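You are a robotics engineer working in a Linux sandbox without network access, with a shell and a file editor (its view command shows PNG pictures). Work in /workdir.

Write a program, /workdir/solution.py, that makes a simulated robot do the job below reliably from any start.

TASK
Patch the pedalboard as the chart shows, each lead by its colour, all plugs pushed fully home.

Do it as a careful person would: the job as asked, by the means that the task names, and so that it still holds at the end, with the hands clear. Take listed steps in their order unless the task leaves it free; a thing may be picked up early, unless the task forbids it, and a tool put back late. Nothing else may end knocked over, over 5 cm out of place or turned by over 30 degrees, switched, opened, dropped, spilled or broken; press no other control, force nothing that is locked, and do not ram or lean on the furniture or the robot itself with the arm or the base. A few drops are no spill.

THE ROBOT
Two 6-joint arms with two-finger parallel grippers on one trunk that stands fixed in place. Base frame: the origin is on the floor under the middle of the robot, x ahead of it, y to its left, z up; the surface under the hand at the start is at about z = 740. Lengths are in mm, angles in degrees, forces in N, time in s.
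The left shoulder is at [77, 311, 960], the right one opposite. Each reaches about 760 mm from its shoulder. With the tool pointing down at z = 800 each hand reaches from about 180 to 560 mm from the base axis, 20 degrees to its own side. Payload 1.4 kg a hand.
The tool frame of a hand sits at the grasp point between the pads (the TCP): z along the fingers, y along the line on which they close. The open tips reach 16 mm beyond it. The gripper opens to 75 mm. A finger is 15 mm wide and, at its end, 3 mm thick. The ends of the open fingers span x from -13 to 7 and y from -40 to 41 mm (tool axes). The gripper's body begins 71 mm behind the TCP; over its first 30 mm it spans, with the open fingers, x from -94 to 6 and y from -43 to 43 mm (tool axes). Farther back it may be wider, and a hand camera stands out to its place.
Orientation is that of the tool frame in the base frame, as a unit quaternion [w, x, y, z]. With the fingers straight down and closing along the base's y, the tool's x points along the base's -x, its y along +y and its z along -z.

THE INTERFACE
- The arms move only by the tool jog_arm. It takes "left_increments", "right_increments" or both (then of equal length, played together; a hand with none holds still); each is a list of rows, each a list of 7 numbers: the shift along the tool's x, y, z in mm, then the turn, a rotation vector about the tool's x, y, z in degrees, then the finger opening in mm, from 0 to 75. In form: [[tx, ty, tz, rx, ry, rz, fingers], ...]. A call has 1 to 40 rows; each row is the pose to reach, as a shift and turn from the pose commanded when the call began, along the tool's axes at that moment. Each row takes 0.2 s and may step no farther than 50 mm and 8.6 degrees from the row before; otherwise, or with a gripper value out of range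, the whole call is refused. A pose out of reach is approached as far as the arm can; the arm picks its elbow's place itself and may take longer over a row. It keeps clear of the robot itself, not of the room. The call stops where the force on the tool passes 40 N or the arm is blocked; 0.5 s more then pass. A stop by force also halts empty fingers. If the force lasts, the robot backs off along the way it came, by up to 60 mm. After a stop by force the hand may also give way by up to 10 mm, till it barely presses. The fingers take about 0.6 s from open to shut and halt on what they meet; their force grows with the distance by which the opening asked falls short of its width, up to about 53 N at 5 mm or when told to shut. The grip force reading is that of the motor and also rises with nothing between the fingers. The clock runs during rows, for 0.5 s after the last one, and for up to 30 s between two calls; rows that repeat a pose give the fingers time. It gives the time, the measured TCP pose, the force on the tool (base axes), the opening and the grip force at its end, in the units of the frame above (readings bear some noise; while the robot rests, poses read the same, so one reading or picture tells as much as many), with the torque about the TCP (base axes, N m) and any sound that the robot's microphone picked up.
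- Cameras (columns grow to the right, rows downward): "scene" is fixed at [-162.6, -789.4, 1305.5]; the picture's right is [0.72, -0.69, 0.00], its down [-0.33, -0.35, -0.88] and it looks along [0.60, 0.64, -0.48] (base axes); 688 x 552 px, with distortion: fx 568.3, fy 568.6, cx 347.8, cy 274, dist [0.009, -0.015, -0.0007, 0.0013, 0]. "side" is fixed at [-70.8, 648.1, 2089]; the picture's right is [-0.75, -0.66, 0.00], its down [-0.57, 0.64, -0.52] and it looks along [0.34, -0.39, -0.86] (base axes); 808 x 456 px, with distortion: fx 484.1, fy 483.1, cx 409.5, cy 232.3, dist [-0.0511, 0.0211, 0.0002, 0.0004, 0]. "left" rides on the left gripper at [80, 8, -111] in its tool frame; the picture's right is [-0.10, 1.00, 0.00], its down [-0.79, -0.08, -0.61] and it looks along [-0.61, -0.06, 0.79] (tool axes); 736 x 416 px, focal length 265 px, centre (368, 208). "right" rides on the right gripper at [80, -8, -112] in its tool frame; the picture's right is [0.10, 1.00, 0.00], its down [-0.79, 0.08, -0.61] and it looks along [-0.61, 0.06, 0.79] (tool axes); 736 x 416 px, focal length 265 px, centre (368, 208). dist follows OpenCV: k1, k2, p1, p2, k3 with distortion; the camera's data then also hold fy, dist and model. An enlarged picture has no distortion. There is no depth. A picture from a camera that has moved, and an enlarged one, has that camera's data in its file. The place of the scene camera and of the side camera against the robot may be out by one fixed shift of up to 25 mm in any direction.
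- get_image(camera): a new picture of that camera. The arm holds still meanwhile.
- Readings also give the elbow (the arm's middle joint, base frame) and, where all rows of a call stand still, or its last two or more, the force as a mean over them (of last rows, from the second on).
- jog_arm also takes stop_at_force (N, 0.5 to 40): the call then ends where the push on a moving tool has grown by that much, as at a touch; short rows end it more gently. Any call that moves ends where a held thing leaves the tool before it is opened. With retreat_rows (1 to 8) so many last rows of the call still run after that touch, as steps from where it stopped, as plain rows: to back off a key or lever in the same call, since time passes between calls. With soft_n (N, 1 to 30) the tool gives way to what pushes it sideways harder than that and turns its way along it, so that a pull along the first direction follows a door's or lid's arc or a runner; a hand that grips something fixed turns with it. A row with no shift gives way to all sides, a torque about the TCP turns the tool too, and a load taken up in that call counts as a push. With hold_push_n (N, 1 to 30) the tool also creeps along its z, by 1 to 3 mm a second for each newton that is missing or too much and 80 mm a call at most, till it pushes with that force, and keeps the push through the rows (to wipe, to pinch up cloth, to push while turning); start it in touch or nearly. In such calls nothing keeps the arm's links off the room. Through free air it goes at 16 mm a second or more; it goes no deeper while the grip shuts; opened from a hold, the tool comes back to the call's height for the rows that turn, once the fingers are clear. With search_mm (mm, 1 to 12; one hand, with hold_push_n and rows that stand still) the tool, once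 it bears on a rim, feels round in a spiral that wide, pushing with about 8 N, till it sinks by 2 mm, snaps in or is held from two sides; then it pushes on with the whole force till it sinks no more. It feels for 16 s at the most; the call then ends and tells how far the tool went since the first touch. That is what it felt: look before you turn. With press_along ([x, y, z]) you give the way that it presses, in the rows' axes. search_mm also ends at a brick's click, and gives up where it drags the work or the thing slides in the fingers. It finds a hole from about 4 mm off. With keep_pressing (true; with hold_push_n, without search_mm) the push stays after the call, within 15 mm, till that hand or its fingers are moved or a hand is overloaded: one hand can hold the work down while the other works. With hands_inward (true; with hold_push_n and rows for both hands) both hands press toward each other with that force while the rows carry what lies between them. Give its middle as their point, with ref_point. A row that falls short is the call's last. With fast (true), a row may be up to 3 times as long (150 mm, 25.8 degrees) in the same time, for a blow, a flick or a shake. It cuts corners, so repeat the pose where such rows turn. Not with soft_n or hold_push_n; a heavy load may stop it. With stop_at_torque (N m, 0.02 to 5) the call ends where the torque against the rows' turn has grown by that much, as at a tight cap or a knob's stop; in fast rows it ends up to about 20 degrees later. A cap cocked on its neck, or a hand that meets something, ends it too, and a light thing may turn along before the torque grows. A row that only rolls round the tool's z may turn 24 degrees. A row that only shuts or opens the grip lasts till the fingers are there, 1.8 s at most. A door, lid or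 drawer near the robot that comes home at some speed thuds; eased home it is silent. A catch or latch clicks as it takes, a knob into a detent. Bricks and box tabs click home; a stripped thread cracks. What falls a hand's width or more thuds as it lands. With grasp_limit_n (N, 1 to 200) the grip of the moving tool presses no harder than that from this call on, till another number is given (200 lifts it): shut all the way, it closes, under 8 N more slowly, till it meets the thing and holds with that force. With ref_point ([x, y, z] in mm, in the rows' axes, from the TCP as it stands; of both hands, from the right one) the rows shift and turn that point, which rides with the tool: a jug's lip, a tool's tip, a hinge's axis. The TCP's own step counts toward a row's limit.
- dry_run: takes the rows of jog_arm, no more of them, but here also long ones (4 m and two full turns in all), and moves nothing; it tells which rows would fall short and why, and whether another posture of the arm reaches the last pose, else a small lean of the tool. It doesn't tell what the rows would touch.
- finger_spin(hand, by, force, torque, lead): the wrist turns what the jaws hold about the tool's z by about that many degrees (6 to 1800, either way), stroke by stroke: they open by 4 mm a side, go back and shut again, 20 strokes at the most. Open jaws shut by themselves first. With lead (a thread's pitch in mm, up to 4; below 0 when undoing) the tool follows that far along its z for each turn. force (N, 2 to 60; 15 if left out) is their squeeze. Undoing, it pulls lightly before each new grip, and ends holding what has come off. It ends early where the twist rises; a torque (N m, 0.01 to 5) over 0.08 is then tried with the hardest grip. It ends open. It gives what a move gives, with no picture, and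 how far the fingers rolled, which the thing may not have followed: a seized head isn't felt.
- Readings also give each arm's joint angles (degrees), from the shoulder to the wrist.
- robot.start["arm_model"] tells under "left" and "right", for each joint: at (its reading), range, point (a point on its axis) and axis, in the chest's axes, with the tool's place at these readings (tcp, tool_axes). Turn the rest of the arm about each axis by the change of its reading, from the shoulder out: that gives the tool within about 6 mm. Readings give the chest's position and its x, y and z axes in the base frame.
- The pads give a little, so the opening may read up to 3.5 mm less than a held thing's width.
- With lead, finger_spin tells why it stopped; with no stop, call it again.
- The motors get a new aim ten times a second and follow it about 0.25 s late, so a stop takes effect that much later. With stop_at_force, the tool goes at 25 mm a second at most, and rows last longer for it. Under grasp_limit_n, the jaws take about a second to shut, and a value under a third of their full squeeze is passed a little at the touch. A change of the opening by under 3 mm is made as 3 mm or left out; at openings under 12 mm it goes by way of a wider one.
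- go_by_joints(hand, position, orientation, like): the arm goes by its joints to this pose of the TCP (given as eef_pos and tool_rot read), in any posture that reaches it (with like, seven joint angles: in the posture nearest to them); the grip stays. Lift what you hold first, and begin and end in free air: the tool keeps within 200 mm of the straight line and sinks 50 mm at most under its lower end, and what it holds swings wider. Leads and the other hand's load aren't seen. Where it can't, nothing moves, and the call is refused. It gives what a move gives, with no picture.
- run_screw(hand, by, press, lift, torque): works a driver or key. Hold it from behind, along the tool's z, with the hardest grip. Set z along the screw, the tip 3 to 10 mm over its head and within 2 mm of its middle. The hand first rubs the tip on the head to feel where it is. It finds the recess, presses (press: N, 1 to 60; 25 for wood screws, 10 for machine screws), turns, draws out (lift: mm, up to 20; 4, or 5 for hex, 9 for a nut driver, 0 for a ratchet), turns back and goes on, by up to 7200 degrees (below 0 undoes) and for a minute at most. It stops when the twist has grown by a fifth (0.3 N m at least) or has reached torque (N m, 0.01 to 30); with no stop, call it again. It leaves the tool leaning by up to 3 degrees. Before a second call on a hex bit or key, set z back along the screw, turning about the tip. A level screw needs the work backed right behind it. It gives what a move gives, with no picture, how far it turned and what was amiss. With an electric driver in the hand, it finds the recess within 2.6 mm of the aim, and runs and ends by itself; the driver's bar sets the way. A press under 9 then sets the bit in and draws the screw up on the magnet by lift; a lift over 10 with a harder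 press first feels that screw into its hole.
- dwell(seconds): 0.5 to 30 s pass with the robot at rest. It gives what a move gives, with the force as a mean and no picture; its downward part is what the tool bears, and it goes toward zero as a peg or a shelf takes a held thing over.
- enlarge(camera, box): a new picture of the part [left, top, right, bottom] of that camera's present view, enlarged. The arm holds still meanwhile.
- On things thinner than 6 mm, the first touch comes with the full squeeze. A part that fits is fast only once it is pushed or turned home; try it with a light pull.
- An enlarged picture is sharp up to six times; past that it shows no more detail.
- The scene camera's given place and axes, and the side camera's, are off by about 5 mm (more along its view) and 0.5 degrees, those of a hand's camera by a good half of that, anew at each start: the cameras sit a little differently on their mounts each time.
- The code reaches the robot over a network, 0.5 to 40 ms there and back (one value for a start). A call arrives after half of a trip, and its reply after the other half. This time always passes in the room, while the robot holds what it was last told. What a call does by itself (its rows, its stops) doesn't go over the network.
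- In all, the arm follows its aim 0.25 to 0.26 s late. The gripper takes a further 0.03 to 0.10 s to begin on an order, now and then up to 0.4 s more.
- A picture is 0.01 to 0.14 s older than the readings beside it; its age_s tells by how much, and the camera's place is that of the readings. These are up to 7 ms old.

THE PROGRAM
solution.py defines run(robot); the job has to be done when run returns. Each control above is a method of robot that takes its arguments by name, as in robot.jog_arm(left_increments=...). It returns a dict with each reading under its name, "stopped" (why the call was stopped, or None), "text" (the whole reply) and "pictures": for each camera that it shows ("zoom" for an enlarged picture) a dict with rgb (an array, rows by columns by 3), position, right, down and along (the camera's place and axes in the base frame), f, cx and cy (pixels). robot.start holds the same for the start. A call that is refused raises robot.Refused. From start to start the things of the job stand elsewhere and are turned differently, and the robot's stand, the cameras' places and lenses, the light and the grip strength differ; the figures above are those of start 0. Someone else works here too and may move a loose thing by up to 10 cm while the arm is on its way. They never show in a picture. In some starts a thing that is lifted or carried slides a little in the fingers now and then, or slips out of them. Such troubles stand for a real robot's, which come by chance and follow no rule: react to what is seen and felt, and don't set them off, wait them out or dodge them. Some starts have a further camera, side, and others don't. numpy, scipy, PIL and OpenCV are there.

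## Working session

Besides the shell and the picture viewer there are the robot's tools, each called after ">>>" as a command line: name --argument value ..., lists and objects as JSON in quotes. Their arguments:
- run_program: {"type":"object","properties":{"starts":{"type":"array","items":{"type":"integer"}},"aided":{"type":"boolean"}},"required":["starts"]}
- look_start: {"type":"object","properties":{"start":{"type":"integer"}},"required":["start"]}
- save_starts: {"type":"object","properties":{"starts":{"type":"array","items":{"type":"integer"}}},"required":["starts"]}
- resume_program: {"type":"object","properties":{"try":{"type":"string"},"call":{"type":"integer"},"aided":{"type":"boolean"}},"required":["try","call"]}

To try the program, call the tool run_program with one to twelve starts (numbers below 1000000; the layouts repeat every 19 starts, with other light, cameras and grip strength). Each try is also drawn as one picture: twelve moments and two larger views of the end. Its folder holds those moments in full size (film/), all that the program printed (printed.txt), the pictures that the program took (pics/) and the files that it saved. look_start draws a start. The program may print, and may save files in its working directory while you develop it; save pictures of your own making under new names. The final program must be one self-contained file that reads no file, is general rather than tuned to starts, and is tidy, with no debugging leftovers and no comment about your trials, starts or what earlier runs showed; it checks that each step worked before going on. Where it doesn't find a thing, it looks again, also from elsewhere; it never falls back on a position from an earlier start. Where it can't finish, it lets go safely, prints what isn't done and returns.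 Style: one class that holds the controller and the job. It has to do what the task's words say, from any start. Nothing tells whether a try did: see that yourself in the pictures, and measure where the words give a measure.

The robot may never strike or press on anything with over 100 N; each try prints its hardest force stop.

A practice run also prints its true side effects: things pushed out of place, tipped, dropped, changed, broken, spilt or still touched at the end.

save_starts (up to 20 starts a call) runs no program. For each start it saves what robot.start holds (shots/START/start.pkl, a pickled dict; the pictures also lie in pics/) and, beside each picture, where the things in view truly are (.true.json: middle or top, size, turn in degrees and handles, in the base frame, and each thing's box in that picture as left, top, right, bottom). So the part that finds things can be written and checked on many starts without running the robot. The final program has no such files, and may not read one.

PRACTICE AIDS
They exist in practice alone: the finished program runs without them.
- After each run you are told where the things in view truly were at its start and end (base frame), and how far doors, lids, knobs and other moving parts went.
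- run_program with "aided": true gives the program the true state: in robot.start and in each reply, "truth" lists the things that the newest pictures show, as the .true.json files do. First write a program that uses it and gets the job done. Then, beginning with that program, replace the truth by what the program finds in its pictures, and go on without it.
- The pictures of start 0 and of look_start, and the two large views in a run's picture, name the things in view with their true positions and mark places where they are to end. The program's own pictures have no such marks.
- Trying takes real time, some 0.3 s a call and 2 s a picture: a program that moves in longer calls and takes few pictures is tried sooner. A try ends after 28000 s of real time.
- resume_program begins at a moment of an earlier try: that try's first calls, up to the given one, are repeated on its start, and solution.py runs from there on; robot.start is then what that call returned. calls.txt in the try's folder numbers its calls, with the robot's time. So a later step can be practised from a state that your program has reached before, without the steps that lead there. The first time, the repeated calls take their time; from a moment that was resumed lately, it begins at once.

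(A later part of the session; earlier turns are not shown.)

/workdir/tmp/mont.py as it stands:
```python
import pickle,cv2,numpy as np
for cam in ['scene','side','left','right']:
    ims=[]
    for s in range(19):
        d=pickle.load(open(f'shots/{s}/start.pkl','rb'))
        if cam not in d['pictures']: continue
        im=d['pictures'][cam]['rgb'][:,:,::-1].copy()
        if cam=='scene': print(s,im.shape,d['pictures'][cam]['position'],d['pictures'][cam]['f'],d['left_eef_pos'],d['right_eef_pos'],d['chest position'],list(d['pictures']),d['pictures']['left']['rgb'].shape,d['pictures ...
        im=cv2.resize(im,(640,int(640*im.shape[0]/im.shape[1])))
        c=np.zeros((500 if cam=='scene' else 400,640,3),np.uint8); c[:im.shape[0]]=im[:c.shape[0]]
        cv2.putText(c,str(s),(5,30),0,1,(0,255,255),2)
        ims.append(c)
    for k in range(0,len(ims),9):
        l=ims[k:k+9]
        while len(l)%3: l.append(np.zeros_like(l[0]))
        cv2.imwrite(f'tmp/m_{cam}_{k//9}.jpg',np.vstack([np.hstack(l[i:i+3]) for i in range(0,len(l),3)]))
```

```bash
cd /workdir && sed -n 330,648p src/f_job.py
```

```text
        Curl is 1 if the cable bends round to the left of the held plug, and -1 if to the right.
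        """
        colour, side, start = arm.held.colour, SIDE[arm.hand], self.held_plug(arm)
        options = []
        for x, y, slant in product(range(240, 441, 25), range(0, 481, 30), (-30, -15, 0, 15)):
            touch = np.array([x, self.state[-3] + side * y, TABLE + RADIUS])
            way = toward(curl * (slant - 90))
            end = touch + 340 * way
            ends = np.vstack([self.footprint(end, way, range(-20, 51, 10), (0, 12, 24)),
                              self.footprint(touch, way, range(0, 131, 10), (0, 15, 30))])
            if min(end[0], x) < 235 or self.headroom(ends - RADIUS * UP, 8) < 0:
                continue
            outer = max(side * self.on_board(np.array([touch, end]))[:, 1])
            cost = (100 * self.clutter(ends, set(TINTS) - {colour}) + abs(outer - 360) / 60 + abs(slant + 10) / 20
                    + 40 * self.clutter(self.footprint(touch, way, range(130, 320, 10), (0, 20, 40)), set(TINTS) - {colour})
                    + max(0, 340 - x) / 40 + max(0, 280 - end[0]) / 25)
            options.append((cost, touch, way))
        for cost, touch, way in sorted(options, key=lambda option: option[0])[:60]:
            poses = self.laying_path(arm, start, touch, way)
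            if poses:
                self.trace("lay", touch=touch, way=heading(way), cost=cost)
                if self.carry(arm, poses, 18):
                    self.lying[colour][:] = 0
                    self.last_seen[colour] = [touch + 210 * way, touch + 60 * way, touch + 340 * way]
                    return self.release(arm, 40)
                break
        self.set_down(arm, arm.held.origin.place, arm.held.origin.way)

    def laying_path(self, arm, start, touch, way):
        """Poses that raise the lead till it hangs free, touch its other plug down, and lay the cable along a way."""
        top = self.nearest_holding(arm, touch + 95 * way + 348 * UP, way)
        if top is None:
            return None
        boot = -unit((top[1] @ arm.held.way) * [1, 1, 0])
        poses = []
        for rise in (120, 220, 300):
            spots = (start.place + (touch - start.place) * share * [1, 1, 0] + rise * UP for share in np.arange(0, 1.1, 0.2))
            poses.append(next(filter(None, (self.nearest_holding(arm, spot, start.way) for spot in spots)), None))
        poses.append(self.nearest_holding(arm, touch - 95 * boot + 348 * UP, -boot))
        poses += [self.nearest_holding(arm, touch + out * way + rise * UP, way)
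                  for out, rise in ((190, 300), (270, 235), (325, 160), (355, 83), (355, 28))]
        if any(pose is None for pose in poses):
            return None
        last = unit((poses[-1][1] @ arm.held.way) * [1, 1, 0])
        poses.append(self.pose_holding(arm.held, touch + 340 * way + UP, last))
        fits = last @ way > 0.6 and self.hand_fits(arm, *poses[-1], 40) and self.through(arm, poses) is not None
        return poses if fits else None

    def staging_spot(self, arm, jack):
        """A place and way for the held plug, whose other end is plugged in, from which a hand can take it to its jack."""
        colour, origin = arm.held.colour, arm.held.origin
        anchor = JACKS[sum(self.chart[colour]) - jack, 1]
        side, options = np.sign(JACKS[jack, 1] - anchor), []
        for x, y, yaw in product(range(-230, -109, 15), range(90, 241, 25), range(10, 91, 15)):
            place, way = self.from_board([x, anchor + side * y, RADIUS]), toward(self.state[-1] + side * yaw)
            ground = self.footprint(place, way, range(-30, 51, 8), (0, 8, 16))
            if place[0] > 235 and self.headroom(ground - RADIUS * UP, 2) >= 0:
                cost = 60 * self.clutter(ground, set(TINTS) - {colour}) + abs(yaw - 0.25 * y) / 15 + abs(y - 170) / 60
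                options.append((cost + 2 * self.setbacks[colour, tuple(np.round(place[:2] / 30))], place, way))
        options.sort(key=lambda option: option[0])
        for springs in ((0, -18, 18), (0, -8, 8), (0,)):
            for _, place, way in options:
                pose = self.pose_holding(arm.held, place, way)
                if self.joints_for(arm, *pose, 2) is not None and self.hand_fits(arm, *pose, 40) and all(
                        self.plan_plugging([Record(colour=colour, place=place, way=turn(spring * UP) @ way)], [jack])
                        for spring in springs):
                    self.trace("stage", place=place, way=heading(way), springs=springs)
                    return place, way
        return origin.place, origin.way

    # ------------------------------------------------------------ the jacks

    def before_jack(self, held, jack, gap, rise=0.0):
        """The tool's pose with the pin's tip that far in front of a jack."""
        return self.pose_holding(held, self.from_board(JACKS[jack] + [-gap - TIP, 0, rise]), self.inward())

    def plan_plugging(self, plugs, jacks):
        """The best arm, plug, lean and jack for plugging in at once, or None."""
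        options = []
        for plug, arm, lean in product(plugs, self.arms.values(), (24, 18, 30, 37, 14)):
            if not self.can_grasp(arm, plug, 1, lean):
                continue
            place, axes = self.grasp_pose(plug, 1, lean)
            held = Record(place=(plug.place - place) @ axes, way=plug.way @ axes, sense=1)
            others = [other.place for other in plugs if other is not plug]
            for jack in jacks:
                poses = [self.before_jack(held, jack, gap, rise) for gap, rise in ((20, 35), (12, 0), (-DEPTH - 12, 0))]
                if any(self.joints_for(arm, *pose, 2.5) is None for pose in poses):
                    continue
                cost = (self.grasp_cost(arm, plug, 1, lean) + abs(lean - 25) / 8 + 3 * (lean < 16)
                        + max(np.linalg.norm((poses[1][0] - arm.points[0])[:2]), 400) / 60)
                if others:
                    curl = np.sign(np.cross(plug.way, others[0] - plug.place)[2])
                    cost += 6 * (curl * (JACKS[sum(jacks) - jack, 1] - JACKS[jack, 1]) < 0)
                    cost -= np.linalg.norm(others[0] - self.from_board(JACKS[jack])) / 40
                options.append((cost, arm, plug, lean, jack))
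        return min(options, key=lambda option: option[0])[1:] if options else None

    def tip_offset(self, arm, jack):
        """Where the pin's tip is, from the mouth of a jack, in the board's axes."""
        plug = self.held_plug(arm)
        return self.on_board(plug.place + TIP * plug.way) - JACKS[jack]

    def watch(self, arm, jack):
        """One picture of both the held plug and its jack."""
        return self.look_at(arm, (self.held_plug(arm).place + self.from_board(JACKS[jack])) / 2, 130)

    def bring(self, arm, jack):
        """Carries the held plug to a point above and before its jack, and finds the board from there."""
        here = self.held_plug(arm)
        poses = [self.nearest_holding(arm, np.r_[here.place[:2], TABLE + 82], here.way), self.before_jack(arm.held, jack, 20, 35)]
        if poses[0] is None or not self.carry(arm, poses):
            return False
        view = self.look(arm)
        for shift in (0.7, 5, 15):
            self.doubt_board(shift)
            if self.sight_board(arm, view):
                return True
        return False

    def aim(self, arm, jack):
        """Brings the pin's tip to the mouth of a jack, looking at both on the way."""
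        for gap, tolerance in ((12, 1.5), (4, 0.8), (4, 0.5), (4, 0.5)):
            tip, goal = arm.held.place + TIP * arm.held.way, self.before_jack(arm.held, jack, gap)
            if abs(self.tip_offset(arm, jack)[0] + gap) > 5 and not self.carry(arm, [goal], 10):
                return False
            self.settle(arm, *goal, tolerance, self.inward(), tip)
            view = self.watch(arm, jack)
            if not (self.holds(arm) and self.check_hold(arm, view) and self.sight_board(arm, view)):
                return False
            offset = self.tip_offset(arm, jack)
            self.trace("aim", gap=gap, off=offset, way=self.held_plug(arm).way @ self.board_frame()[1])
            if gap < 5 and np.linalg.norm(offset[1:]) < 0.9:
                break
        return True

    def push(self, arm, newtons):
        """Presses the held plug lightly along the jacks, wherever it has got to."""
        order = self.pressing(arm, arm.held.place, newtons * self.inward(), 1.5 * self.inward() * np.sign(newtons))
        return self.sweep((arm, self.shaken(arm, order, 1.2, 0.7)))

    def insert(self, arm, jack):
        """Slides the aimed plug in as far as the jack's catch; tells whether it is well inside."""
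        for depth in (-1, 2, 6):
            goal = self.joints_for(arm, *self.before_jack(arm.held, jack, -depth), -2.0)
            if goal is None or not self.follow(arm, [goal], 8):
                return False
            self.trace("enter", off=self.tip_offset(arm, jack), jack=jack)
            if self.tip_offset(arm, jack)[0] < depth - 3.5:
                break
        for newtons in (3, 5, 7, 8, 9, 10, 11, 11):
            self.push(arm, newtons)
            depth = self.tip_offset(arm, jack)[0] - FLEX * newtons
            self.trace("push", n=newtons, depth=depth, off=self.tip_offset(arm, jack))
            if not 3 < depth < DEPTH - CATCH - 3.5:
                break
        self.push(arm, 0)
        return self.tip_offset(arm, jack)[0] > 7 and np.linalg.norm(self.tip_offset(arm, jack)[1:]) < 5

    def plug_in(self, arm, jack):
        """Takes the held plug to a jack and slides it in, or else puts it back."""
        colour = arm.held.colour
        self.lying[colour][:] = 0
        self.last_seen[colour] = [self.from_board([-170, JACKS[sum(self.chart[colour]) - jack, 1] * 2 - JACKS[jack, 1], 0]),
                                  arm.held.origin.place]
        if self.bring(arm, jack):
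            for _ in range(4):
                if not self.aim(arm, jack):
                    break
                if self.insert(arm, jack):
                    self.release(arm, 27)
                    self.plugged[jack] = colour
                    self.doubt_board(2)
                    return self.inspect(arm, jack) is not None
                self.carry(arm, [self.before_jack(arm.held, jack, 10)], 6)
        self.set_down(arm, arm.held.origin.place, arm.held.origin.way)
        return False

    def inspect(self, arm, jack):
        """Looks at a jack from above it; returns how far its plug stands out, or None where there is none."""
        colour, self.gaps[jack] = self.plugged[jack], None
        self.sight_board(arm, self.look(arm))
        view = self.look_at(arm, self.from_board(JACKS[jack] - [20, 0, 0]), 110)
        hidden = self.own_fingers(arm, view, 0.5)
        view = self.sight_board(arm, view) or self.in_board(arm, view)
        fit = max((fit_plug(view, plug_in_jack(jack, colour, gap), [4, 1, 0.5, 2, 2], hidden=hidden) for gap in (0, 4, 8, 11, 14, 18, 22)),
                  key=lambda fit: fit.share)
        self.trace("inspect", jack=jack, gap=JACKS[jack, 0] - COLLAR - fit.place[0], share=fit.share, place=fit.place - JACKS[jack], way=fit.way, view=view, plug=fit)
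        if fit.share > 0.3:
            self.gaps[jack] = JACKS[jack, 0] - COLLAR - fit.place[0]
        return self.gaps[jack]

    # ------------------------------------------------------------ pushing home

    def can_press(self, arm, pose, point, force):
        """Whether the arm reaches a pose from above, and its joints have the room to press with a force there."""
        q = self.joints_for(arm, *pose, 2)
        if q is None or self.joints_for(arm, pose[0] + 45 * UP, pose[1], 2) is None:
            return False
        order = q + yield_of(arm, q, point, force)
        return min((order - arm.limits[:, 0]).min(), (arm.limits[:, 1] - order).min(), order[2] - 15) > 3

    def holding_pose(self, arm, jack):
        """A pose with the shut fingertips on a bare part of a pedal, beside a jack on this arm's side; or None."""
        spots = sorted((y for y in BARE_SPOTS if SIDE[arm.hand] * (y - JACKS[jack, 1]) > 135), key=lambda y: SIDE[arm.hand] * y)
        for y, lean in product(spots, (0, 10, 20, 30, 40)):
            spot = self.from_board([8, y, BOXES[0][1][2]])
            axes = tool_axes(self.bearing(arm, spot), lean)
            if self.can_press(arm, (spot - axes @ FINGERTIPS, axes), FINGERTIPS, -HOLD_FORCE * UP):
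                return spot - axes @ FINGERTIPS, axes
        return None

    def hold_board(self, arm, jack):
        """Sets the fingertips on a pedal, ready to keep the board from sliding."""
        pose = self.holding_pose(arm, jack)
        if pose is None or not self.travel(arm, pose[0] + 45 * UP, pose[1]):
            return False
        self.grip(arm, 0)
        self.sight_board(arm, self.look(arm))
        pose = self.holding_pose(arm, jack) or pose
        if not (self.move(arm, pose[0] + 22 * UP, pose[1], 12) and self.move(arm, pose[0] + UP, pose[1], 6)):
            return False
        return self.sweep((arm, self.shaken(arm, self.pressing(arm, FINGERTIPS, -5 * UP, -2 * UP), 1.0)), pace=15)

    def pushing_pose(self, arm, jack, gap):
        """The plug in a jack and a pose in which the arm can hold it and push hard; the pose may be None."""
        plug = plug_in_jack(jack, self.plugged[jack], gap)
        plug.place, plug.way = self.from_board(plug.place), self.inward()
        for lean in (40, 34, 46, 28, 22):
            axes = tool_axes(self.state[-1], lean)
            pose = plug.place - 3 * plug.way - axes @ [0, 0, 8], axes
            if self.can_press(arm, pose, np.array([0, 0, 8]), 26 * plug.way):
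                return plug, pose
        return plug, None

    def push_home(self, jack):
        """Takes a plug that is not home yet and pushes it past the catch, while the other hand holds the board."""
        arm, helper = sorted(self.arms.values(), key=lambda arm: -SIDE[arm.hand] * JACKS[jack, 1])
        pose = self.pushing_pose(arm, jack, CATCH)[1]
        if pose is None or not self.hold_board(helper, jack):
            return
        self.grip(arm, 27)
        if self.travel(arm, pose[0] + 45 * UP, pose[1]) and (self.inspect(arm, jack) or 0) > HOME:
            plug, pose = self.pushing_pose(arm, jack, self.gaps[jack])
            if pose is not None and self.move(arm, pose[0] + 16 * UP, pose[1], 10):
                self.settle(arm, pose[0] + 16 * UP, pose[1], 1.2, plug.way)
                self.sight_board(arm, self.look(arm))
                plug, pose = self.pushing_pose(arm, jack, self.gaps[jack])
                self.move(arm, *pose, 6)
                self.settle(arm, *pose, 0.8, plug.way)
                self.grip(arm, 0)
                place, axes = self.pose(arm)
                arm.held = Record(colour=plug.colour, place=(plug.place - place) @ axes * [1, 0, 1], way=plug.way @ axes, sense=1)
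                if self.holds(arm):
                    self.shove(arm, helper, jack)
                self.release(arm, 27)
                self.doubt_board(3)
                self.inspect(arm, jack)
        self.sweep((helper, self.shaken(helper, helper.q, 1.0)))
        self.move(helper, self.pose(helper)[0] + 45 * UP, pace=12)

    def shove(self, arm, helper, jack):
        """Gives ever firmer pushes, eased off each time, until the plug snaps in or the board gives way."""
        way, start = self.inward(), self.tip_offset(arm, jack)[0]
        self.push(arm, 7)
        for newtons in (20, 22, 24, 26, 28):
            light, firm = (self.pressing(arm, arm.held.place, force * way, way) for force in (8, newtons))
            rest, down, back = (self.pressing(helper, FINGERTIPS, force)
                                for force in (-6 * UP, -HOLD_FORCE * UP, -HOLD_FORCE * UP - 7 * way))
            push = self.shaken(arm, firm, 1.0)
            ran = self.sweep((arm, [light] + push + [light, light]), (helper, [down] + [back] * len(push) + [down, rest]))
            self.trace("shove", n=newtons, heard=self.heard, off=self.tip_offset(arm, jack), jack=jack, helper=self.on_board(self.pose(helper)[0]), text=[l for l in self.reading["text"].splitlines() if not l.startswith(("left_", "right_", "chest", "t:", "left joints", "right joints"))])
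            if not ran or "snap" in self.heard or self.tip_offset(arm, jack)[0] - start > self.gaps[jack] + 3:
                break
        self.push(arm, 0)

    # ------------------------------------------------------------ the job

    def patch(self, colour, waiting):
        """Plugs in both ends of a lead; a waiting lead that lies on top of it goes first."""
        for _ in range(12):
            jacks = [jack for jack in self.chart[colour] if jack not in self.plugged]
            if not jacks:
                return
            plugs, over = self.locate(colour, len(jacks))
            first = [other for other in waiting if other in over]
            if first:
                waiting.remove(first[0])
                self.patch(first[0], waiting)
                continue
            plan = self.plan_plugging(plugs, jacks)
            if plan:
                arm, plug, lean, jack = plan
                self.trace("plan", hand=arm.hand, colour=colour, lean=lean, jack=jack)
                if self.pick(arm, plug, 1, lean):
                    self.plug_in(arm, jack)
            elif not self.restage(plugs, jacks):
                return

    def run(self):
        if not any(self.find_board(self.take_turn(hand)) for hand in HANDS):
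            return
        for hand in HANDS:
            self.calibrate(self.take_turn(hand))
        self.chart = dict(red=(0, 2), yellow=(3, 6), green=(4, 7), blue=(1, 5))
        waiting = sorted(self.chart, key=lambda colour: -np.ptp(JACKS[list(self.chart[colour]), 1]))
        while waiting:
            self.patch(waiting.pop(0), waiting)
        for group in ((0, 1, 2, 3), (7, 6, 5, 4)):
            for arm in self.arms.values():
                self.park(arm)
            for jack in group:
                if jack in self.plugged:
                    self.push_home(jack)
        for arm in self.arms.values():
            self.park(arm)

    def trace(self, tag, **data):
        pass
```

```bash
cd /workdir && cat src/a_geom.py src/b_board.py
```

```text
"""Patches a pedalboard as its chart shows, with two soft arms that are guided by their hand cameras."""
from collections import Counter
from itertools import product
from types import SimpleNamespace as Record

import cv2
import numpy as np
from scipy.optimize import least_squares
from scipy.spatial.transform import Rotation

HANDS = ("left", "right")
SIDE = {"left": 1, "right": -1}
JOINTS = [0, 1, 3, 4, 5, 6]  # the entries of a joint reading that move
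UP = np.array([0.0, 0.0, 1.0])
TABLE = 740.0


# ---------------------------------------------------------------- geometry

def unit(v):
    return v / (np.linalg.norm(v, axis=-1, keepdims=True) + 1e-12)


def turn(vector):
    """Rotation matrix of a rotation vector in degrees."""
    return cv2.Rodrigues(np.radians(np.asarray(vector, float)))[0]


def turn_of(matrix):
    return np.degrees(Rotation.from_matrix(matrix).as_rotvec())


def wrap(angle):
    return (angle + 180.0) % 360.0 - 180.0


def heading(v):
    return np.degrees(np.arctan2(v[1], v[0]))


def toward(yaw):
    return np.array([np.cos(np.radians(yaw)), np.sin(np.radians(yaw)), 0.0])


def tool_axes(yaw, lean, bank=0.0):
    """A tool that points down, leans its fingers toward yaw, and has its camera behind them."""
    return turn([0, 0, yaw]) @ turn([bank, 0, 0]) @ turn([0, -lean, 0]) @ np.diag([-1.0, 1.0, -1.0])


def yaw_of(axes):
    return heading(axes[:, 1]) - 90


def slope_of(way):
    return np.degrees(np.arcsin(np.clip(way[2], -1, 1)))


def forward(arm, q, jacobian=False):
    """Place and axes of the tool at joint angles q; on request also their change per degree."""
    axes, shift, lines, points = np.eye(3), np.zeros(3), [], []
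    for axis, point, angle in zip(arm.axes, arm.points, q - arm.zero):
        lines.append(axes @ axis)
        points.append(axes @ point + shift)
        step = turn(axis * angle)
        shift = shift + axes @ (point - step @ point)
        axes = axes @ step
    place, axes = axes @ arm.tcp + shift, axes @ arm.tool
    if not jacobian:
        return place, axes
    lines = np.array(lines)
    return place, axes, np.vstack([np.radians(np.cross(lines, place - np.array(points))).T, lines.T])


def inverse(arm, place, axes, margin=0.0):
    """Joint angles, elbow up, that put the tool there and keep a margin to the limits; or None."""
    wrist = place - axes @ arm.wrist - arm.points[0]
    swing = heading(wrist) * arm.axes[0, 2]
    weight = np.array([1, 1, 1, 3, 3, 3.0])
    q = np.array([swing, 25, 90, 50, 90, 0.0])
    q[5] = np.clip(np.sign(arm.axes[5, 2]) * wrap(heading(axes[:, 1]) - 90 - heading(wrist)), -110, 110)
    for _ in range(25):
        now, now_axes, jac = forward(arm, q, True)
        miss = np.r_[place - now, turn_of(axes @ now_axes.T)]
        if np.abs(miss).max() < 0.01:
            room = np.minimum(q - arm.limits[:, 0], arm.limits[:, 1] - q)
            return q if room.min() >= margin and q[2] >= 25 + margin else None
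        jac = jac * weight[:, None]
        step = np.linalg.solve(jac.T @ jac + 0.01 * np.eye(6), jac.T @ (miss * weight))
        q = np.clip(q + step * min(1.0, 25 / np.abs(step).max()), arm.limits[:, 0], arm.limits[:, 1])
    return None


# ---------------------------------------------------------------- cameras

def project(view, points):
    local = (points - view.place) @ view.axes
    return view.f * local[..., :2] / np.maximum(local[..., 2:], 1.0) + view.centre


def rays(view, pixels):
    flat = (np.asarray(pixels, float) - view.centre) / view.f
    return np.concatenate([flat, np.ones(flat.shape[:-1] + (1,))], -1) @ view.axes.T


def on_level(view, pixels, z):
    """Where the rays through these pixels meet the level plane z."""
    ray = rays(view, pixels)
    return view.place + ray * (z - view.place[2]) / np.minimum(ray[..., 2:], -1e-3)


def placed(view, place, axes):
    return Record(**{**vars(view), "place": place, "axes": axes})


def nudged(view, step, pivot):
    spin = turn(step[:3])
    return placed(view, pivot + spin @ (view.place - pivot) + step[3:6], spin @ view.axes)


def sample(image, pixels):
    grid = pixels.reshape(len(pixels), -1, 2).astype(np.float32)
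    found = cv2.remap(image, grid, None, cv2.INTER_LINEAR, borderMode=cv2.BORDER_REPLICATE)
    return found.reshape(pixels.shape[:-1] + image.shape[2:])


def inside(view, pixels, border=3):
    height, width = view.rgb.shape[:2]
    return ((pixels > border) & (pixels < [width - 1 - border, height - 1 - border])).all(-1)


# ---------------------------------------------------------------- edges

def find_edges(view, points, tangents, outward, tints, reach, floor=5.0):
    """Searches across each model edge point for the step where its tint falls off outward.

    Returns the indices of the points that were found, their pixels and the search directions.
    """
    if len(points) == 0:
        return np.zeros(0, int), np.zeros((0, 2)), np.zeros((0, 2))
    at = project(view, points)
    along = unit(project(view, points + 0.2 * tangents) - at)
    across = np.c_[-along[:, 1], along[:, 0]]
    across *= np.sign(((project(view, points + 0.2 * outward) - at) * across).sum(1))[:, None]
    steps = np.arange(-reach - 1.5, reach + 1.51, 0.5)
    line = at[:, None] + across[:, None] * steps[None, :, None]
    profile = sum(sample(view.rgb, line + along[:, None] * side) for side in (-1, 0, 1)) / 3
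    profile = (profile * tints[:, None]).sum(2)
    fall = profile[:, :-2] - profile[:, 2:]
    fall = (fall[:, :-2] + fall[:, 1:-1] + fall[:, 2:]) / 3
    peak = (fall[:, 1:-1] * (1 - 0.5 * (steps[3:-3] / reach) ** 2)).argmax(1) + 1
    before, best, after = (fall[np.arange(len(at)), peak + k] for k in (-1, 0, 1))
    offset = steps[peak + 2] + 0.25 * (before - after) / np.minimum(before - 2 * best + after, -1e-6)
    found = np.flatnonzero((best > floor) & (best >= before) & (best >= after))
    return found, (at + across * offset[:, None])[found], across[found]


def robust_step(residual, start, prior, scale, rounds=4):
    """Minimises outlier-proof pixel residuals plus a Gaussian prior about zero.

    Returns the solution, its information matrix and the residuals.
    """
    x = np.array(start, float)
    for _ in range(rounds):
        miss = residual(x)
        jac = np.array([(residual(x + step) - miss) / 0.01 for step in 0.01 * np.eye(len(x))]).T
        weight = 1 / (1 + (miss / scale) ** 2) / (3 * scale) ** 2
        information = (jac * weight[:, None]).T @ jac + prior
        x = x - np.linalg.solve(information, jac.T @ (weight * miss) + prior @ x)
    return x, information, residual(x)


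# ---------------------------------------------------------------- the pedalboard
# Its frame: x into the jacks, y to the left, z up from the table.

PEDALS = ("junction", "tuner", "reverb", "boost")
JACK_NAMES = ("junction guitar", "junction amp", "tuner in", "tuner out",
              "reverb in", "reverb out", "boost in", "boost out")
JACKS = np.array([[-54.3, y + side, 47.0] for y in (150, 50, -50, -150) for side in (20, -20)])
BOXES = [(np.array([-54, y - 39, 29.0]), np.array([54, y + 39, 75.1]), 4.0) for y in (150, 50, -50, -150)]
BOXES += [(np.array([-56, -215, 12.5]), np.array([56, 215, 29.3]), 3.5),
          (np.array([-100, -240, 0.0]), np.array([70, 240, 9.0]), 0.0)]
BARE_SPOTS = [y + side for y in (150, 50, -50, -150) for side in (20, -20)]  # y of places between knobs and switch
PLATE, WORK_BOARD, WOOD, HOLE, DISPLAY, NUT = range(4, 10)
SHADES = np.array([[25, 25, 28], [225, 225, 225], [20, 150, 155], [230, 120, 20], [20, 20, 22],
                   [160, 162, 160], [150, 105, 65], [15, 15, 15], [30, 30, 30], [130, 125, 115]], float)


def cast(origin, directions):
    """For each ray, the box of the board that it meets first (or WOOD) and how far along."""
    hits = []
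    directions = np.where(np.abs(directions) < 1e-9, 1e-9, directions)
    for low, high, radius in BOXES:
        a, b = (low + 0.3 * radius - origin) / directions, (high - 0.3 * radius - origin) / directions
        near, far = np.minimum(a, b).max(1), np.maximum(a, b).min(1)
        hits.append(np.where((near < far) & (near > 0), near, np.inf))
    hits = np.array(hits + [np.full(len(directions), 1e6)])
    return hits.argmin(0), hits.min(0)


def board_outline(eye):
    """Points on the board's edges as seen from eye: place, tangent, outward direction and part."""
    rows, axes = [], np.eye(3)

    def add(points, tangent, outward, part):
        rows.append(np.hstack(np.broadcast_arrays(points, tangent, outward) + (np.full((len(points), 1), part),)))

    for part, (low, high, radius) in enumerate(BOXES):
        for a, b, c in ((0, 1, 2), (1, 2, 0), (2, 0, 1)):
            count = ((12, 10, 5), (12, 40, 0), (16, 44, 0))[max(0, part - 3)][a]
            for sb, sc in ((-1, -1), (-1, 1), (1, -1), (1, 1)) if count else ():
                points = np.zeros((count, 3))
                points[:, a] = np.linspace(low[a] + radius + 3, high[a] - radius - 3, count)
                points[:, b] = high[b] - radius if sb > 0 else low[b] + radius
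                points[:, c] = high[c] - radius if sc > 0 else low[c] + radius
                out = unit(np.cross(axes[a], points[0] - eye))
                out *= np.sign(out[b] * sb + out[c] * sc)
                if part == WORK_BOARD and points[0, 2] > 0:
                    add(points, axes[a], axes[b] * sb if b != 2 else axes[c] * sc, part)
                elif part != WORK_BOARD and min(out[b] * sb, out[c] * sc) > 0.02:
                    add(points + radius * out, axes[a], out, part)
    angles = np.arange(12) * np.pi / 6
    ring = np.c_[0 * angles, np.cos(angles), np.sin(angles)]
    for jack in JACKS if eye[0] < -90 else ():
        add(jack + 3.3 * ring, np.cross(ring, axes[0]), ring, HOLE)
    for side, x in ((-1, -42.7), (1, -14.1)):
        y = 50 + 25.8 * side
        add(np.linspace([-40, y, 75.4], [-17, y, 75.4], 6), axes[0], side * axes[1], DISPLAY)
        add(np.linspace([x, 27, 75.4], [x, 73, 75.4], 8), axes[1], side * axes[0], DISPLAY)
    rows = np.vstack(rows)
    return rows[:, :3], rows[:, 3:6], rows[:, 6:9], rows[:, 9].astype(int)


def board_edges(view, reach, hidden):
    """Matches the visible outline of the board; returns points, pixels, normals and the number sought."""
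    points, tangents, outward, parts = board_outline(view.place)
    at, sight = project(view, points), points - view.place
    distance = np.linalg.norm(sight, axis=1)
    seen = inside(view, at) & (sight @ view.axes[:, 2] > 30) & (sample(hidden, at[None])[0] == 0)
    seen &= (1 - cast(view.place, sight)[1]) * distance < np.where(parts <= PLATE, 6, 1)
    aside = unit(np.cross(sight, tangents))
    aside *= (np.sign((aside * outward).sum(1)) * np.maximum(1.5, 2.5 * distance / view.f))[:, None]
    beyond, within = cast(view.place, sight + aside)[0], cast(view.place, sight - aside)[0]
    seen &= ((parts > WOOD) | (within == parts)) & ((parts > PLATE) | (beyond != parts))
    beyond = np.select([parts == HOLE, parts == DISPLAY, parts == WORK_BOARD], [NUT, 1, WOOD], beyond)
    tints = SHADES[parts] - SHADES[beyond]
    seen &= np.linalg.norm(tints, axis=1) > 75
    tints = unit(tints)
    tints[parts == WORK_BOARD] = [-0.55, 0, 0.83]
    found, pixels, normals = find_edges(view, points[seen], tangents[seen], outward[seen], tints[seen], reach)
    return points[seen][found], pixels, normals, int(seen.sum())


def hsv_of(rgb, blur=0.8):
    smooth = cv2.GaussianBlur(rgb.astype(np.float32), (0, 0), blur) / 255
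    return cv2.split(cv2.cvtColor(smooth, cv2.COLOR_RGB2HSV))


def pedal_masks(rgb):
    """Pixels in the colours of the four pedals, in their order."""
    hue, sat, val = hsv_of(rgb)
    return (val < 0.24, (sat < 0.2) & (val > 0.6), (hue > 160) & (hue < 195) & (sat > 0.47) & (val > 0.22),
            (hue > 12) & (hue < 38) & (sat > 0.72) & (val > 0.35))


def guess_board(view, hidden):
    """The x, y and yaw at which the pedals' tops best cover their colours, and how well (0 to 1)."""
    poses = np.stack(np.meshgrid(np.arange(320, 640, 10), np.arange(-260, 261, 10), np.arange(-40, 41, 5)), -1).reshape(-1, 3)
    cos, sin = np.cos(np.radians(poses[:, 2:])), np.sin(np.radians(poses[:, 2:]))
    score = 0
    for (low, high, _), mask in zip(BOXES, pedal_masks(view.rgb)):
        top = [(x, y, high[2], 1) for x in (-48, 0, 46) for y in (low[1] + 6, high[1] - 6)]
        x, y, z, weight = np.array(top + [(-54, low[1] + 39, z, 1) for z in (36, 52)]
                                   + [(-58, low[1] + 39, 18, -1), (70, low[1] + 39, high[2], -1)]).T
        at = project(view, np.stack(np.broadcast_arrays(poses[:, :1] + x * cos - y * sin, poses[:, 1:2] + x * sin + y * cos,
                                                        z + TABLE), -1))
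        votes = cv2.blur(np.where(hidden > 0, 0, mask).astype(np.float32), (3, 3))
        score = score + (sample(votes, at) * inside(view, at)) @ weight * (0.3 if low[1] > 100 else 1)
    return poses[score.argmax()], score.max() / 26.4


def board_shift(view, hidden, span):
    """The turn of the camera, within span pixels, that lays the model's pedals on their colours."""
    height, width = view.rgb.shape[:2]
    grid = np.stack(np.meshgrid(np.arange(0, width, 2), np.arange(0, height, 2)), -1)
    parts = cast(view.place, rays(view, grid.reshape(-1, 2)))[0].reshape(grid.shape[:2])
    if not (parts < PLATE).any():
        return np.zeros(3)
    score = 0
    for part, mask in enumerate(pedal_masks(view.rgb)):
        votes = np.where(hidden > 0, 0, mask - 0.3)[::2, ::2].astype(np.float32)
        shape = (parts == part) | ((parts == PLATE) & (part == 0))
        score = score + cv2.matchTemplate(np.pad(votes, span // 2), shape.astype(np.float32), cv2.TM_CCORR) \
            * (0.4 if part == 0 else 1)
    shift = (np.array(np.unravel_index(score.argmax(), score.shape))[::-1] - span // 2) * 2
    middle = grid[parts < PLATE].mean(0)
    return np.degrees(np.cross(unit(rays(view, middle + shift)), unit(rays(view, middle))))


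def fit_board(view, pivot, covariance, hidden):
    """Corrects a view (in the board's frame) whose error about pivot has that covariance.

    Returns the correction, its covariance, and how many edge points agree of how many sought.
    """
    prior = np.linalg.inv(covariance)
    distance = np.linalg.norm(pivot - view.place)
    doubt = view.f * np.sqrt(np.trace(covariance[3:, 3:])) / distance + 100 * np.radians(
        np.sqrt(np.trace(covariance[:3, :3])))
    step, information, agree, sought = np.zeros(6), prior, 0, 0
    if doubt > 9:
        spin = board_shift(view, hidden, 2 * int(min(2 * doubt, 90) / 2))
        step = np.r_[spin, view.place - pivot - turn(spin) @ (view.place - pivot)]
    for reach in (12, 9, 6, 4, 2.5, 2.5)[0 if doubt > 9 else 2:]:
        points, pixels, normals, sought = board_edges(nudged(view, step, pivot), reach, hidden)
        if len(points) < 12:
            return step, covariance, 0, sought
        step, information, miss = robust_step(
            lambda x: ((project(nudged(view, x, pivot), points) - pixels) * normals).sum(1),
            step, prior, max(0.45, reach / 6))
        agree = int((np.abs(miss) < max(0.9, 0.35 * view.f / distance)).sum())
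    return step, np.linalg.inv(information), agree, sought
```

```bash
cd /workdir && cat src/c_plug.py dev/dbg.py dev/lg.sh dev/mont.py dev/tools.py
```

```text
# ---------------------------------------------------------------- the plugs
# A plug is the middle of its coloured barrel (place) and the way its pin points (way).

BOOT, REAR, FRONT, COLLAR, TIP = -24.0, -14.1, 12.8, 17.8, 46.4  # along its axis
RADIUS, FILLET, BOOT_RADIUS = 7.07, 2.0, 4.34
DEPTH = TIP - COLLAR
CATCH, HOME = 11.0, 3.0  # how far a plug stands out at the jack's catch, and at the most when it counts as home
TINTS = {"red": (1, -0.8, -0.2), "yellow": (0.2, 0.8, -1), "green": (-0.6, 1, -0.4), "blue": (-0.5, -0.5, 1)}


def ramp(values, low, high):
    return np.clip((values - low) / (high - low), 0, 1)


def colour_maps(rgb):
    """For each lead's colour, and for black, how much each pixel is of it (0 to 1)."""
    hue, sat, val = hsv_of(rgb, 0.6)
    wood = hue[(hue > 20) & (hue < 37) & (sat > 0.38) & (sat < 0.7)]
    wood = np.median(wood) if len(wood) > 500 else 30
    vivid = ramp(sat, 0.2, 0.34) * ramp(sat * val, 0.1, 0.18)
    return {"red": vivid * ramp(np.abs(wrap(hue - 1)), 12, 7),
            "yellow": ramp(sat, 0.3, 0.44) * ramp(sat * val, 0.24, 0.38) * ramp(hue - wood, 7, 12) * ramp(hue, 70, 62),
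            "green": vivid * ramp(np.abs(hue - 134), 32, 22),
            "blue": vivid * ramp(np.abs(hue - 220), 22, 14),
            "black": ramp(val, 0.45, 0.22)}


def moved(plug, step):
    """A plug shifted by step[:3], with its pin swung and raised by step[3:] degrees."""
    side = unit(np.cross(plug.up, plug.way))
    way = unit(plug.way + np.radians(step[3] * side + step[4] * np.cross(plug.way, side)))
    return Record(**{**vars(plug), "place": plug.place + step[:3], "way": way})


def plug_outline(eye, plug, behind, sides):
    """Points on the rim of the barrel's colour as seen from eye: place, tangent and outward direction."""
    sight = eye - plug.place
    near = sight - plug.way * (sight @ plug.way)
    lift = RADIUS / max(np.linalg.norm(near), 1.5 * RADIUS)
    near = unit(near)
    side = np.cross(plug.way, near)

    def ring(*degrees):
        angles = np.radians(np.hstack(degrees))[:, None]
        return np.cos(angles) * near + np.sin(angles) * side

    front = ring(np.linspace(-62, 62, 16))
    rear = ring(np.linspace(105, 138, 6), np.linspace(222, 255, 6)) if behind else front
    grazing = sight - (REAR + FILLET) * plug.way - (RADIUS - FILLET) * rear
    slant = np.clip(np.arctan2(np.abs((rear * grazing).sum(1)), np.abs(grazing @ plug.way)), 0, 1.4)[:, None]
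    normal = np.cos(slant) * rear - np.sin(slant) * plug.way
    parts = [(FRONT * plug.way + (RADIUS - (0.05 if behind else 0.5)) * front, np.cross(plug.way, front), plug.way),
             ((REAR + FILLET) * plug.way + (RADIUS - FILLET) * rear + FILLET * normal, np.cross(plug.way, rear), normal)]
    if behind:
        boot = ring(np.linspace(-70, 70, 14))
        parts.append((REAR * plug.way + BOOT_RADIUS * boot, np.cross(plug.way, boot), -boot))
    for sign in (-1, 1) if sides else ():
        out = lift * near + sign * np.sqrt(1 - lift ** 2) * side
        parts.append((np.linspace(REAR + 3, FRONT - 1.5, 14)[:, None] * plug.way + RADIUS * out, plug.way, out))
    points, tangents, outward = (np.vstack(column) for column in zip(*(np.broadcast_arrays(*part) for part in parts)))
    return points + plug.place, tangents, outward


def fit_plug(view, plug, spread, start=(0, 0, 0, 0, 0), hidden=None, sides=True):
    """Fits a plug to its barrel's edges; spread is the prior, and start the first guess, of the step for moved().

    The result also tells the share of edge points that agree.
    """
    scale = view.f / np.linalg.norm(plug.place - view.place)
    behind = unit(view.place - plug.place) @ plug.way < -0.35
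    prior, step = np.diag(1 / np.asarray(spread, float) ** 2), np.array(start, float)

    def outline(x):
        return plug_outline(view.place, moved(plug, x), behind, sides)

    for reach in (2.8, 2.0, 1.2, 0.6, 0.4):
        reach = max(2.0, reach * scale)
        points, tangents, outward = outline(step)
        at = project(view, points)
        seen = np.flatnonzero(inside(view, at) & (True if hidden is None else sample(hidden, at[None])[0] == 0))
        tints = np.tile(unit(np.array(TINTS[plug.colour], float)), (len(seen), 1))
        found, pixels, normals = find_edges(view, points[seen], tangents[seen], outward[seen], tints, reach, 4.0)
        if len(found) < 12:
            return Record(**{**vars(plug), "share": 0.0})
        step, _, miss = robust_step(lambda x: ((project(view, outline(x)[0][seen[found]]) - pixels) * normals).sum(1),
                                    step, prior, max(0.35, reach / 6), 3)
    return Record(**{**vars(moved(plug, step)), "share": (np.abs(miss) < max(0.7, 0.2 * scale)).sum() / len(points)})


# Where to probe a plug: along, aside, toward the eye, and the weights of the lead's colour and of black there.
PROBES = np.array([(s, t, np.sqrt(49 - t * t), 0.04, 0) for s in (-10.5, -5, 0, 5, 10.5) for t in (-5, 0, 5)]
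                  + [(s, t, 0, -0.04, 0) for s in (-9, 0, 9) for t in (-10, 10)]
                  + [(15.8, t, 6, -0.06, 0) for t in (-3, 0, 3)] + [(s, 0, 3, -0.04, -0.02) for s in (27, 33, 39)]
                  + [(-15.5, t, 0, -0.02, 0) for t in (-8.5, 8.5)]
                  + [(s, 0, 3, -0.03, 0.07) for s in (-18.5, -21)] + [(s, 0, 1, 0.08, 0) for s in (-28, -32)])


def best_plug(view, maps, colour, place, ways):
    """The best-matching plug that lies near a place along one of these ways."""
    ways = ways[:, None, None]
    sight = view.place - place
    near = unit(sight - ways * (ways @ sight)[..., None])
    shifts = np.array([(s, t) for s in (-7, -3.5, 0, 3.5, 7) for t in (-1.5, 0, 1.5)])[None, :, None]
    places = place + shifts[..., :1] * ways + shifts[..., 1:] * np.cross(ways, near)
    at = project(view, places + PROBES[:, :1] * ways + PROBES[:, 1:2] * np.cross(ways, near) + PROBES[:, 2:3] * near)
    score = sample(maps[colour], at) @ PROBES[:, 3] + sample(maps["black"], at) @ PROBES[:, 4]
    score -= 0.1 * (~inside(view, at[..., np.abs(PROBES[:, 0]) < 25, :], 0)).sum(-1)
    way, shift = np.unravel_index(score.argmax(), score.shape)
    return Record(colour=colour, place=places[way, shift, 0], way=ways[way, 0, 0], up=UP, score=score.max())


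def find_plugs(view, maps, colour, level=TABLE + RADIUS, slopes=(0,)):
    """The plugs of a colour in a view, if they lie near that level; the clearest first."""
    mask = cv2.morphologyEx((maps[colour] > 0.5).astype(np.uint8), cv2.MORPH_CLOSE, np.ones((3, 3), np.uint8))
    depth = cv2.distanceTransform(mask, cv2.DIST_L2, 5)
    peaks = np.argwhere((depth >= 2) & (depth >= cv2.dilate(depth, np.ones((5, 5), np.uint8))))[:, ::-1]
    thick = depth[peaks[:, 1], peaks[:, 0]]
    places = on_level(view, peaks, level)
    thick = thick * ((places - view.place) @ view.axes[:, 2]) / view.f
    ways = np.array([unit(toward(yaw) + UP * np.tan(np.radians(slope))) for yaw in range(0, 360, 8) for slope in slopes])
    plugs, tried = [], []
    likely = np.flatnonzero((thick > 4.2) & (thick < 13) & (np.linalg.norm(places - view.place, axis=1) < 520))
    for n in likely[np.argsort(np.abs(thick[likely] - 8))]:
        if len(tried) < 30 and all(np.linalg.norm(places[n] - other) > 5 for other in tried):
            tried.append(places[n])
            plugs.append(best_plug(view, maps, colour, places[n], ways))
    plugs.sort(key=lambda plug: -plug.score)
    return [plug for n, plug in enumerate(plugs)
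            if plug.score > 0.58 and all(np.linalg.norm(plug.place - other.place) > 13.5 for other in plugs[:n])]


def lies_under(lead, other):
    """Whether one lead passes under another: it is then seen in more pieces where they meet."""
    masks = [(colour > 0.4).astype(np.uint8) for colour in (lead, other)]
    pieces = []
    for mine, theirs in (masks, masks[::-1]):
        _, labels, stats, _ = cv2.connectedComponentsWithStats(mine)
        touching = np.unique(labels[(mine & cv2.dilate(theirs, np.ones((7, 7), np.uint8))) > 0])
        pieces.append((stats[touching, cv2.CC_STAT_AREA] > 12).sum())
    return pieces[0] > pieces[1]


def plug_in_jack(jack, colour, gap=0.0):
    """A plug that stands out of a jack by gap more than when home, in the board's frame."""
    return Record(colour=colour, place=JACKS[jack] - [COLLAR + gap, 0, 0], way=np.array([1.0, 0, 0]), up=UP)


def cover_plug(mask, view, plug, length=TIP):
    """Marks what a plug hides in a view."""
    side = unit(np.cross(plug.way, view.place - plug.place))
    rim = [plug.place + along * plug.way + radius * out for out in (side, -side, np.cross(side, plug.way), np.cross(plug.way, side))
           for along, radius in ((BOOT, 5), (REAR, 9), (COLLAR, 9), (length, 4.5))]
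    cv2.fillConvexPoly(mask, cv2.convexHull(np.round(project(view, np.array(rim))).astype(np.int32)), 1)
import pickle, time, glob, os
class Debug(Patcher):
    def __init__(s,robot):
        s.tr=[]; s.moves=[]; s.out=open('log.txt','w'); s.truth=robot.start.get('truth'); s.calls=0
        super().__init__(s.proxy(robot))
    def say(s,*a):
        with np.printoptions(precision=2,suppress=True,linewidth=220): print(f'[{s.calls}]',*a,file=s.out,flush=True)
    def trace(s,tag,**d):
        d2={k:(Record(**{a:b for a,b in vars(v).items() if a!='rgb'}) if isinstance(v,Record) else v) for k,v in d.items()}
        s.tr.append(dict(tag=tag,call=s.calls,t=s.reading['t'],truth=s.truth,state=s.state.copy(),arms={h:dict(q=a.q.copy(),order=a.order.copy(),play=a.play.copy(),friction=a.friction.copy(),eye=a.eye.copy(),gaze=a.gaze.copy(),w=s.width(a),pose=s.pose(a)) for h,a in s.arms.items()},**d2))
        with np.printoptions(precision=2,suppress=True,linewidth=220):
            s.say(tag,' '.join(f'{k}={round(float(v),2) if isinstance(v,(float,np.floating)) else v}' for k,v in d.items() if not isinstance(v,Record) and not k.startswith('_')))
        if tag in ('inspect','aim'): s.say('   TRUE',s.true_gap(d.get('jack',getattr(s,'jack',0))))
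    def plug_in(s,arm,jack): s.jack=jack; s.snap('plug_in',hand=arm.hand,jack=jack); return super().plug_in(arm,jack)
    def true_gap(s,jack):
        T=s.truth or []
        b=[t for t in T if t['name']=='pedalboard']
        if not b: return None
        b=b[0]; R=turn([0,0,b['yaw']+90]); out=[]
        for t in T:
            if 'patch plug' in t['name']:
                l=(np.array(t['centre'])-[b['centre'][0],b['centre'][1],740])@R-JACKS[jack]
                if np.linalg.norm(l)<70 and abs(l[1])<15: out.append((l.round(1),t.get('tilt'),t.get('yaw')))
        return b['centre'],b['yaw'],out
    def look(s,arm,*a,**k):
        v=super().look(arm,*a,**k); s.trace('look',hand=arm.hand,view=v); return v
    def send(s,*tracks):
        ok=super().send(*tracks)
        for arm,orders in tracks:
            s.moves.append(dict(hand=arm.hand,call=s.calls,order=np.array(orders[-1]),q=arm.q.copy(),F=s.force(arm),M=np.array(s.reading[arm.hand+'_torque']),ok=ok,t=s.reading['t'],pose=s.pose(arm),w=s.width(arm),text=s.reading['text']))
        odd=[l for l in s.reading['text'].split('\n') if not l.startswith(('left_','right_','chest','t:','left joints','right joints','stops so','stopped in'))]
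        if odd: s.say('NOTE',odd)
        return ok
    def push_home(s,jack): s.jack=jack; s.snap('push_home',jack=jack); return super().push_home(jack)
    def locate(s,colour,count): s.snap('locate',colour=colour); return super().locate(colour,count)
    def snap(s,tag='',**extra):
        d={k:v for k,v in vars(s).items() if k not in ('robot','out','tr','moves')}
        def strip(o):
            if isinstance(o,Record):
                if hasattr(o,'view'): o.view=None
                for v in vars(o).values(): strip(v)
        for a in s.arms.values(): strip(a)
        d['reading']={k:v for k,v in d['reading'].items() if k!='pictures'}
        d['extra']=extra
        pickle.dump(d,open(f'snap_{s.calls}.pkl','wb')); s.say('SNAP',tag,{k:v for k,v in extra.items() if not isinstance(v,Record)})
    @classmethod
    def resume(cls,robot,run,call):
        s=cls.__new__(cls); vars(s).update(pickle.load(open(f'/workdir/runs/{run}/snap_{call}.pkl','rb')))
        s.tr=[]; s.moves=[]; s.out=open('log.txt','w'); s.robot=s.proxy(robot); return s
    def proxy(s,robot):
        class Proxy:
            start=robot.start; Refused=robot.Refused
            def __getattr__(p,name):
                def f(**k):
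                    s.calls+=1; r=getattr(robot,name)(**k)
                    if r.get('truth') is not None: s.truth=r['truth']
                    return r
                return f
        return Proxy()
    def save(s): pickle.dump(s.moves,open('moves.pkl','wb')); s.save2()
    def save2(s): pickle.dump(s.tr,open('trace.pkl','wb'))
#!/bin/bash
# lg.sh run [pattern]
grep -v '\] look' /workdir/runs/$1/log.txt | grep -E "${2:-.}" | cut -c1-${3:-230}
import sys,cv2,numpy as np,os
# usage: mont.py out cols width files...
out,cols,w=sys.argv[1],int(sys.argv[2]),int(sys.argv[3])
ims=[]
for f in sys.argv[4:]:
    im=cv2.imread(f); im=cv2.resize(im,(w,int(w*im.shape[0]/im.shape[1])),interpolation=cv2.INTER_AREA)
    cv2.putText(im,os.path.basename(f)[:-4],(4,16),0,0.5,(0,255,255),1); ims.append(im)
rows=[]
for i in range(0,len(ims),cols):
    l=ims[i:i+cols]; h=max(a.shape[0] for a in l); c=np.zeros((h,w*cols,3),np.uint8)
    for j,a in enumerate(l): c[:a.shape[0],j*w:(j+1)*w]=a
    rows.append(c)
cv2.imwrite(out,np.vstack(rows),[1,90])
import sys; sys.path.insert(0,'/workdir/dev')
import sol
from sol import *
import pickle,json,glob,os
np.set_printoptions(precision=2,suppress=True,linewidth=200)
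def load(f):
    d=json.load(open(f[:-4]+'.json')); d['rgb']=cv2.imread(f)[...,::-1]; return view_of(d)
def P(start):
    class Rb: pass
    r=Rb(); r.start=pickle.load(open(f'/workdir/shots/{start}/start.pkl','rb')); return Patcher(r)
def canvas(v,k=1): return cv2.resize(np.ascontiguousarray(v.rgb[...,::-1]).astype(np.uint8),None,fx=k,fy=k,interpolation=cv2.INTER_CUBIC)
def dots(im,v,pts,k=1,col=(255,255,255),r=1):
    for p in project(v,np.asarray(pts)): cv2.circle(im,tuple(np.round(((p+.5)*k-.5)*16).astype(int).tolist()),r*16,col,-1,cv2.LINE_AA,4)
def ring(p,s,r):
    a=np.linspace(0,6.283,24,endpoint=False)[:,None];u=unit(np.cross(p.way,[.1,.2,1]));w=np.cross(p.way,u)
    return p.place+s*p.way+r*(np.cos(a)*u+np.sin(a)*w)
def draw_plug(im,v,p,k=1):
    dots(im,v,plug_outline(v.place,p,unit(v.place-p.place)@p.way<-.35,True)[0],k)
    for s,r in((sol.COLLAR,6.6),(sol.COLLAR,3.15),(sol.TIP,1.8),(sol.BOOT,2.6)): dots(im,v,ring(p,s,r),k,(255,0,255))
def load_run(run):
    run='/workdir/runs/'+run
    tr=pickle.load(open(run+'/trace.pkl','rb'))
    files=sorted(glob.glob(run+'/pics/*.png'),key=lambda f:int(os.path.basename(f).split('_')[0]))
    looks=[t for t in tr if t['tag']=='look']
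    mine=[f for f in files if ('zoom' in f or 'left' in f or 'right' in f) and '/000_' not in f]
    if len(looks)!=len(mine): print('pictures',len(looks),len(mine))
    pic={t['call']:f for t,f in zip(looks,mine)}
    return tr,pic
def with_rgb(v,f):
    v.rgb=cv2.imread(f)[...,::-1].astype(np.float32); return v
def true_plugs(t,colour=None):
    out=[]
    for p in t['truth'] or []:
        if 'patch plug' in p['name'] and (colour is None or p['name'].startswith(colour)):
            h=np.radians(p['yaw']-90); s=np.radians(p.get('tilt',90)-90)
            way=np.array([np.cos(h)*np.cos(s),np.sin(h)*np.cos(s),np.sin(s)])
            out.append(Record(colour=p['name'].split()[0],centre=np.array(p['centre']),place=np.array(p['centre'])-11.3*way,way=way,up=UP))
    return out
def true_board(t):
    b=[p for p in t['truth'] or [] if p['name']=='pedalboard']
    return (np.array([*b[0]['centre'][:2],740]),turn([0,0,b[0]['yaw']+90])) if b else None
def plot(series,xl,yl,size=(260,260),title=''):
    im=np.full((size[1],size[0],3),255,np.uint8)
    def px(x,y): return int((x-xl[0])/(xl[1]-xl[0])*size[0]),int((yl[1]-y)/(yl[1]-yl[0])*size[1])
    for v in range(int(xl[0]),int(xl[1])+1): cv2.line(im,px(v,yl[0]),px(v,yl[1]),(200,200,200) if v else (90,90,90))
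    for v in range(int(yl[0]),int(yl[1])+1): cv2.line(im,px(xl[0],v),px(xl[1],v),(200,200,200) if v else (90,90,90))
    for xs,ys,c in series:
        for x,y in zip(xs,ys): cv2.circle(im,px(x,y),1,c,-1)
    cv2.rectangle(im,(0,0),(size[0]-1,size[1]-1),(0,0,0)); cv2.putText(im,title,(4,14),0,.45,(0,0,0)); return im
```

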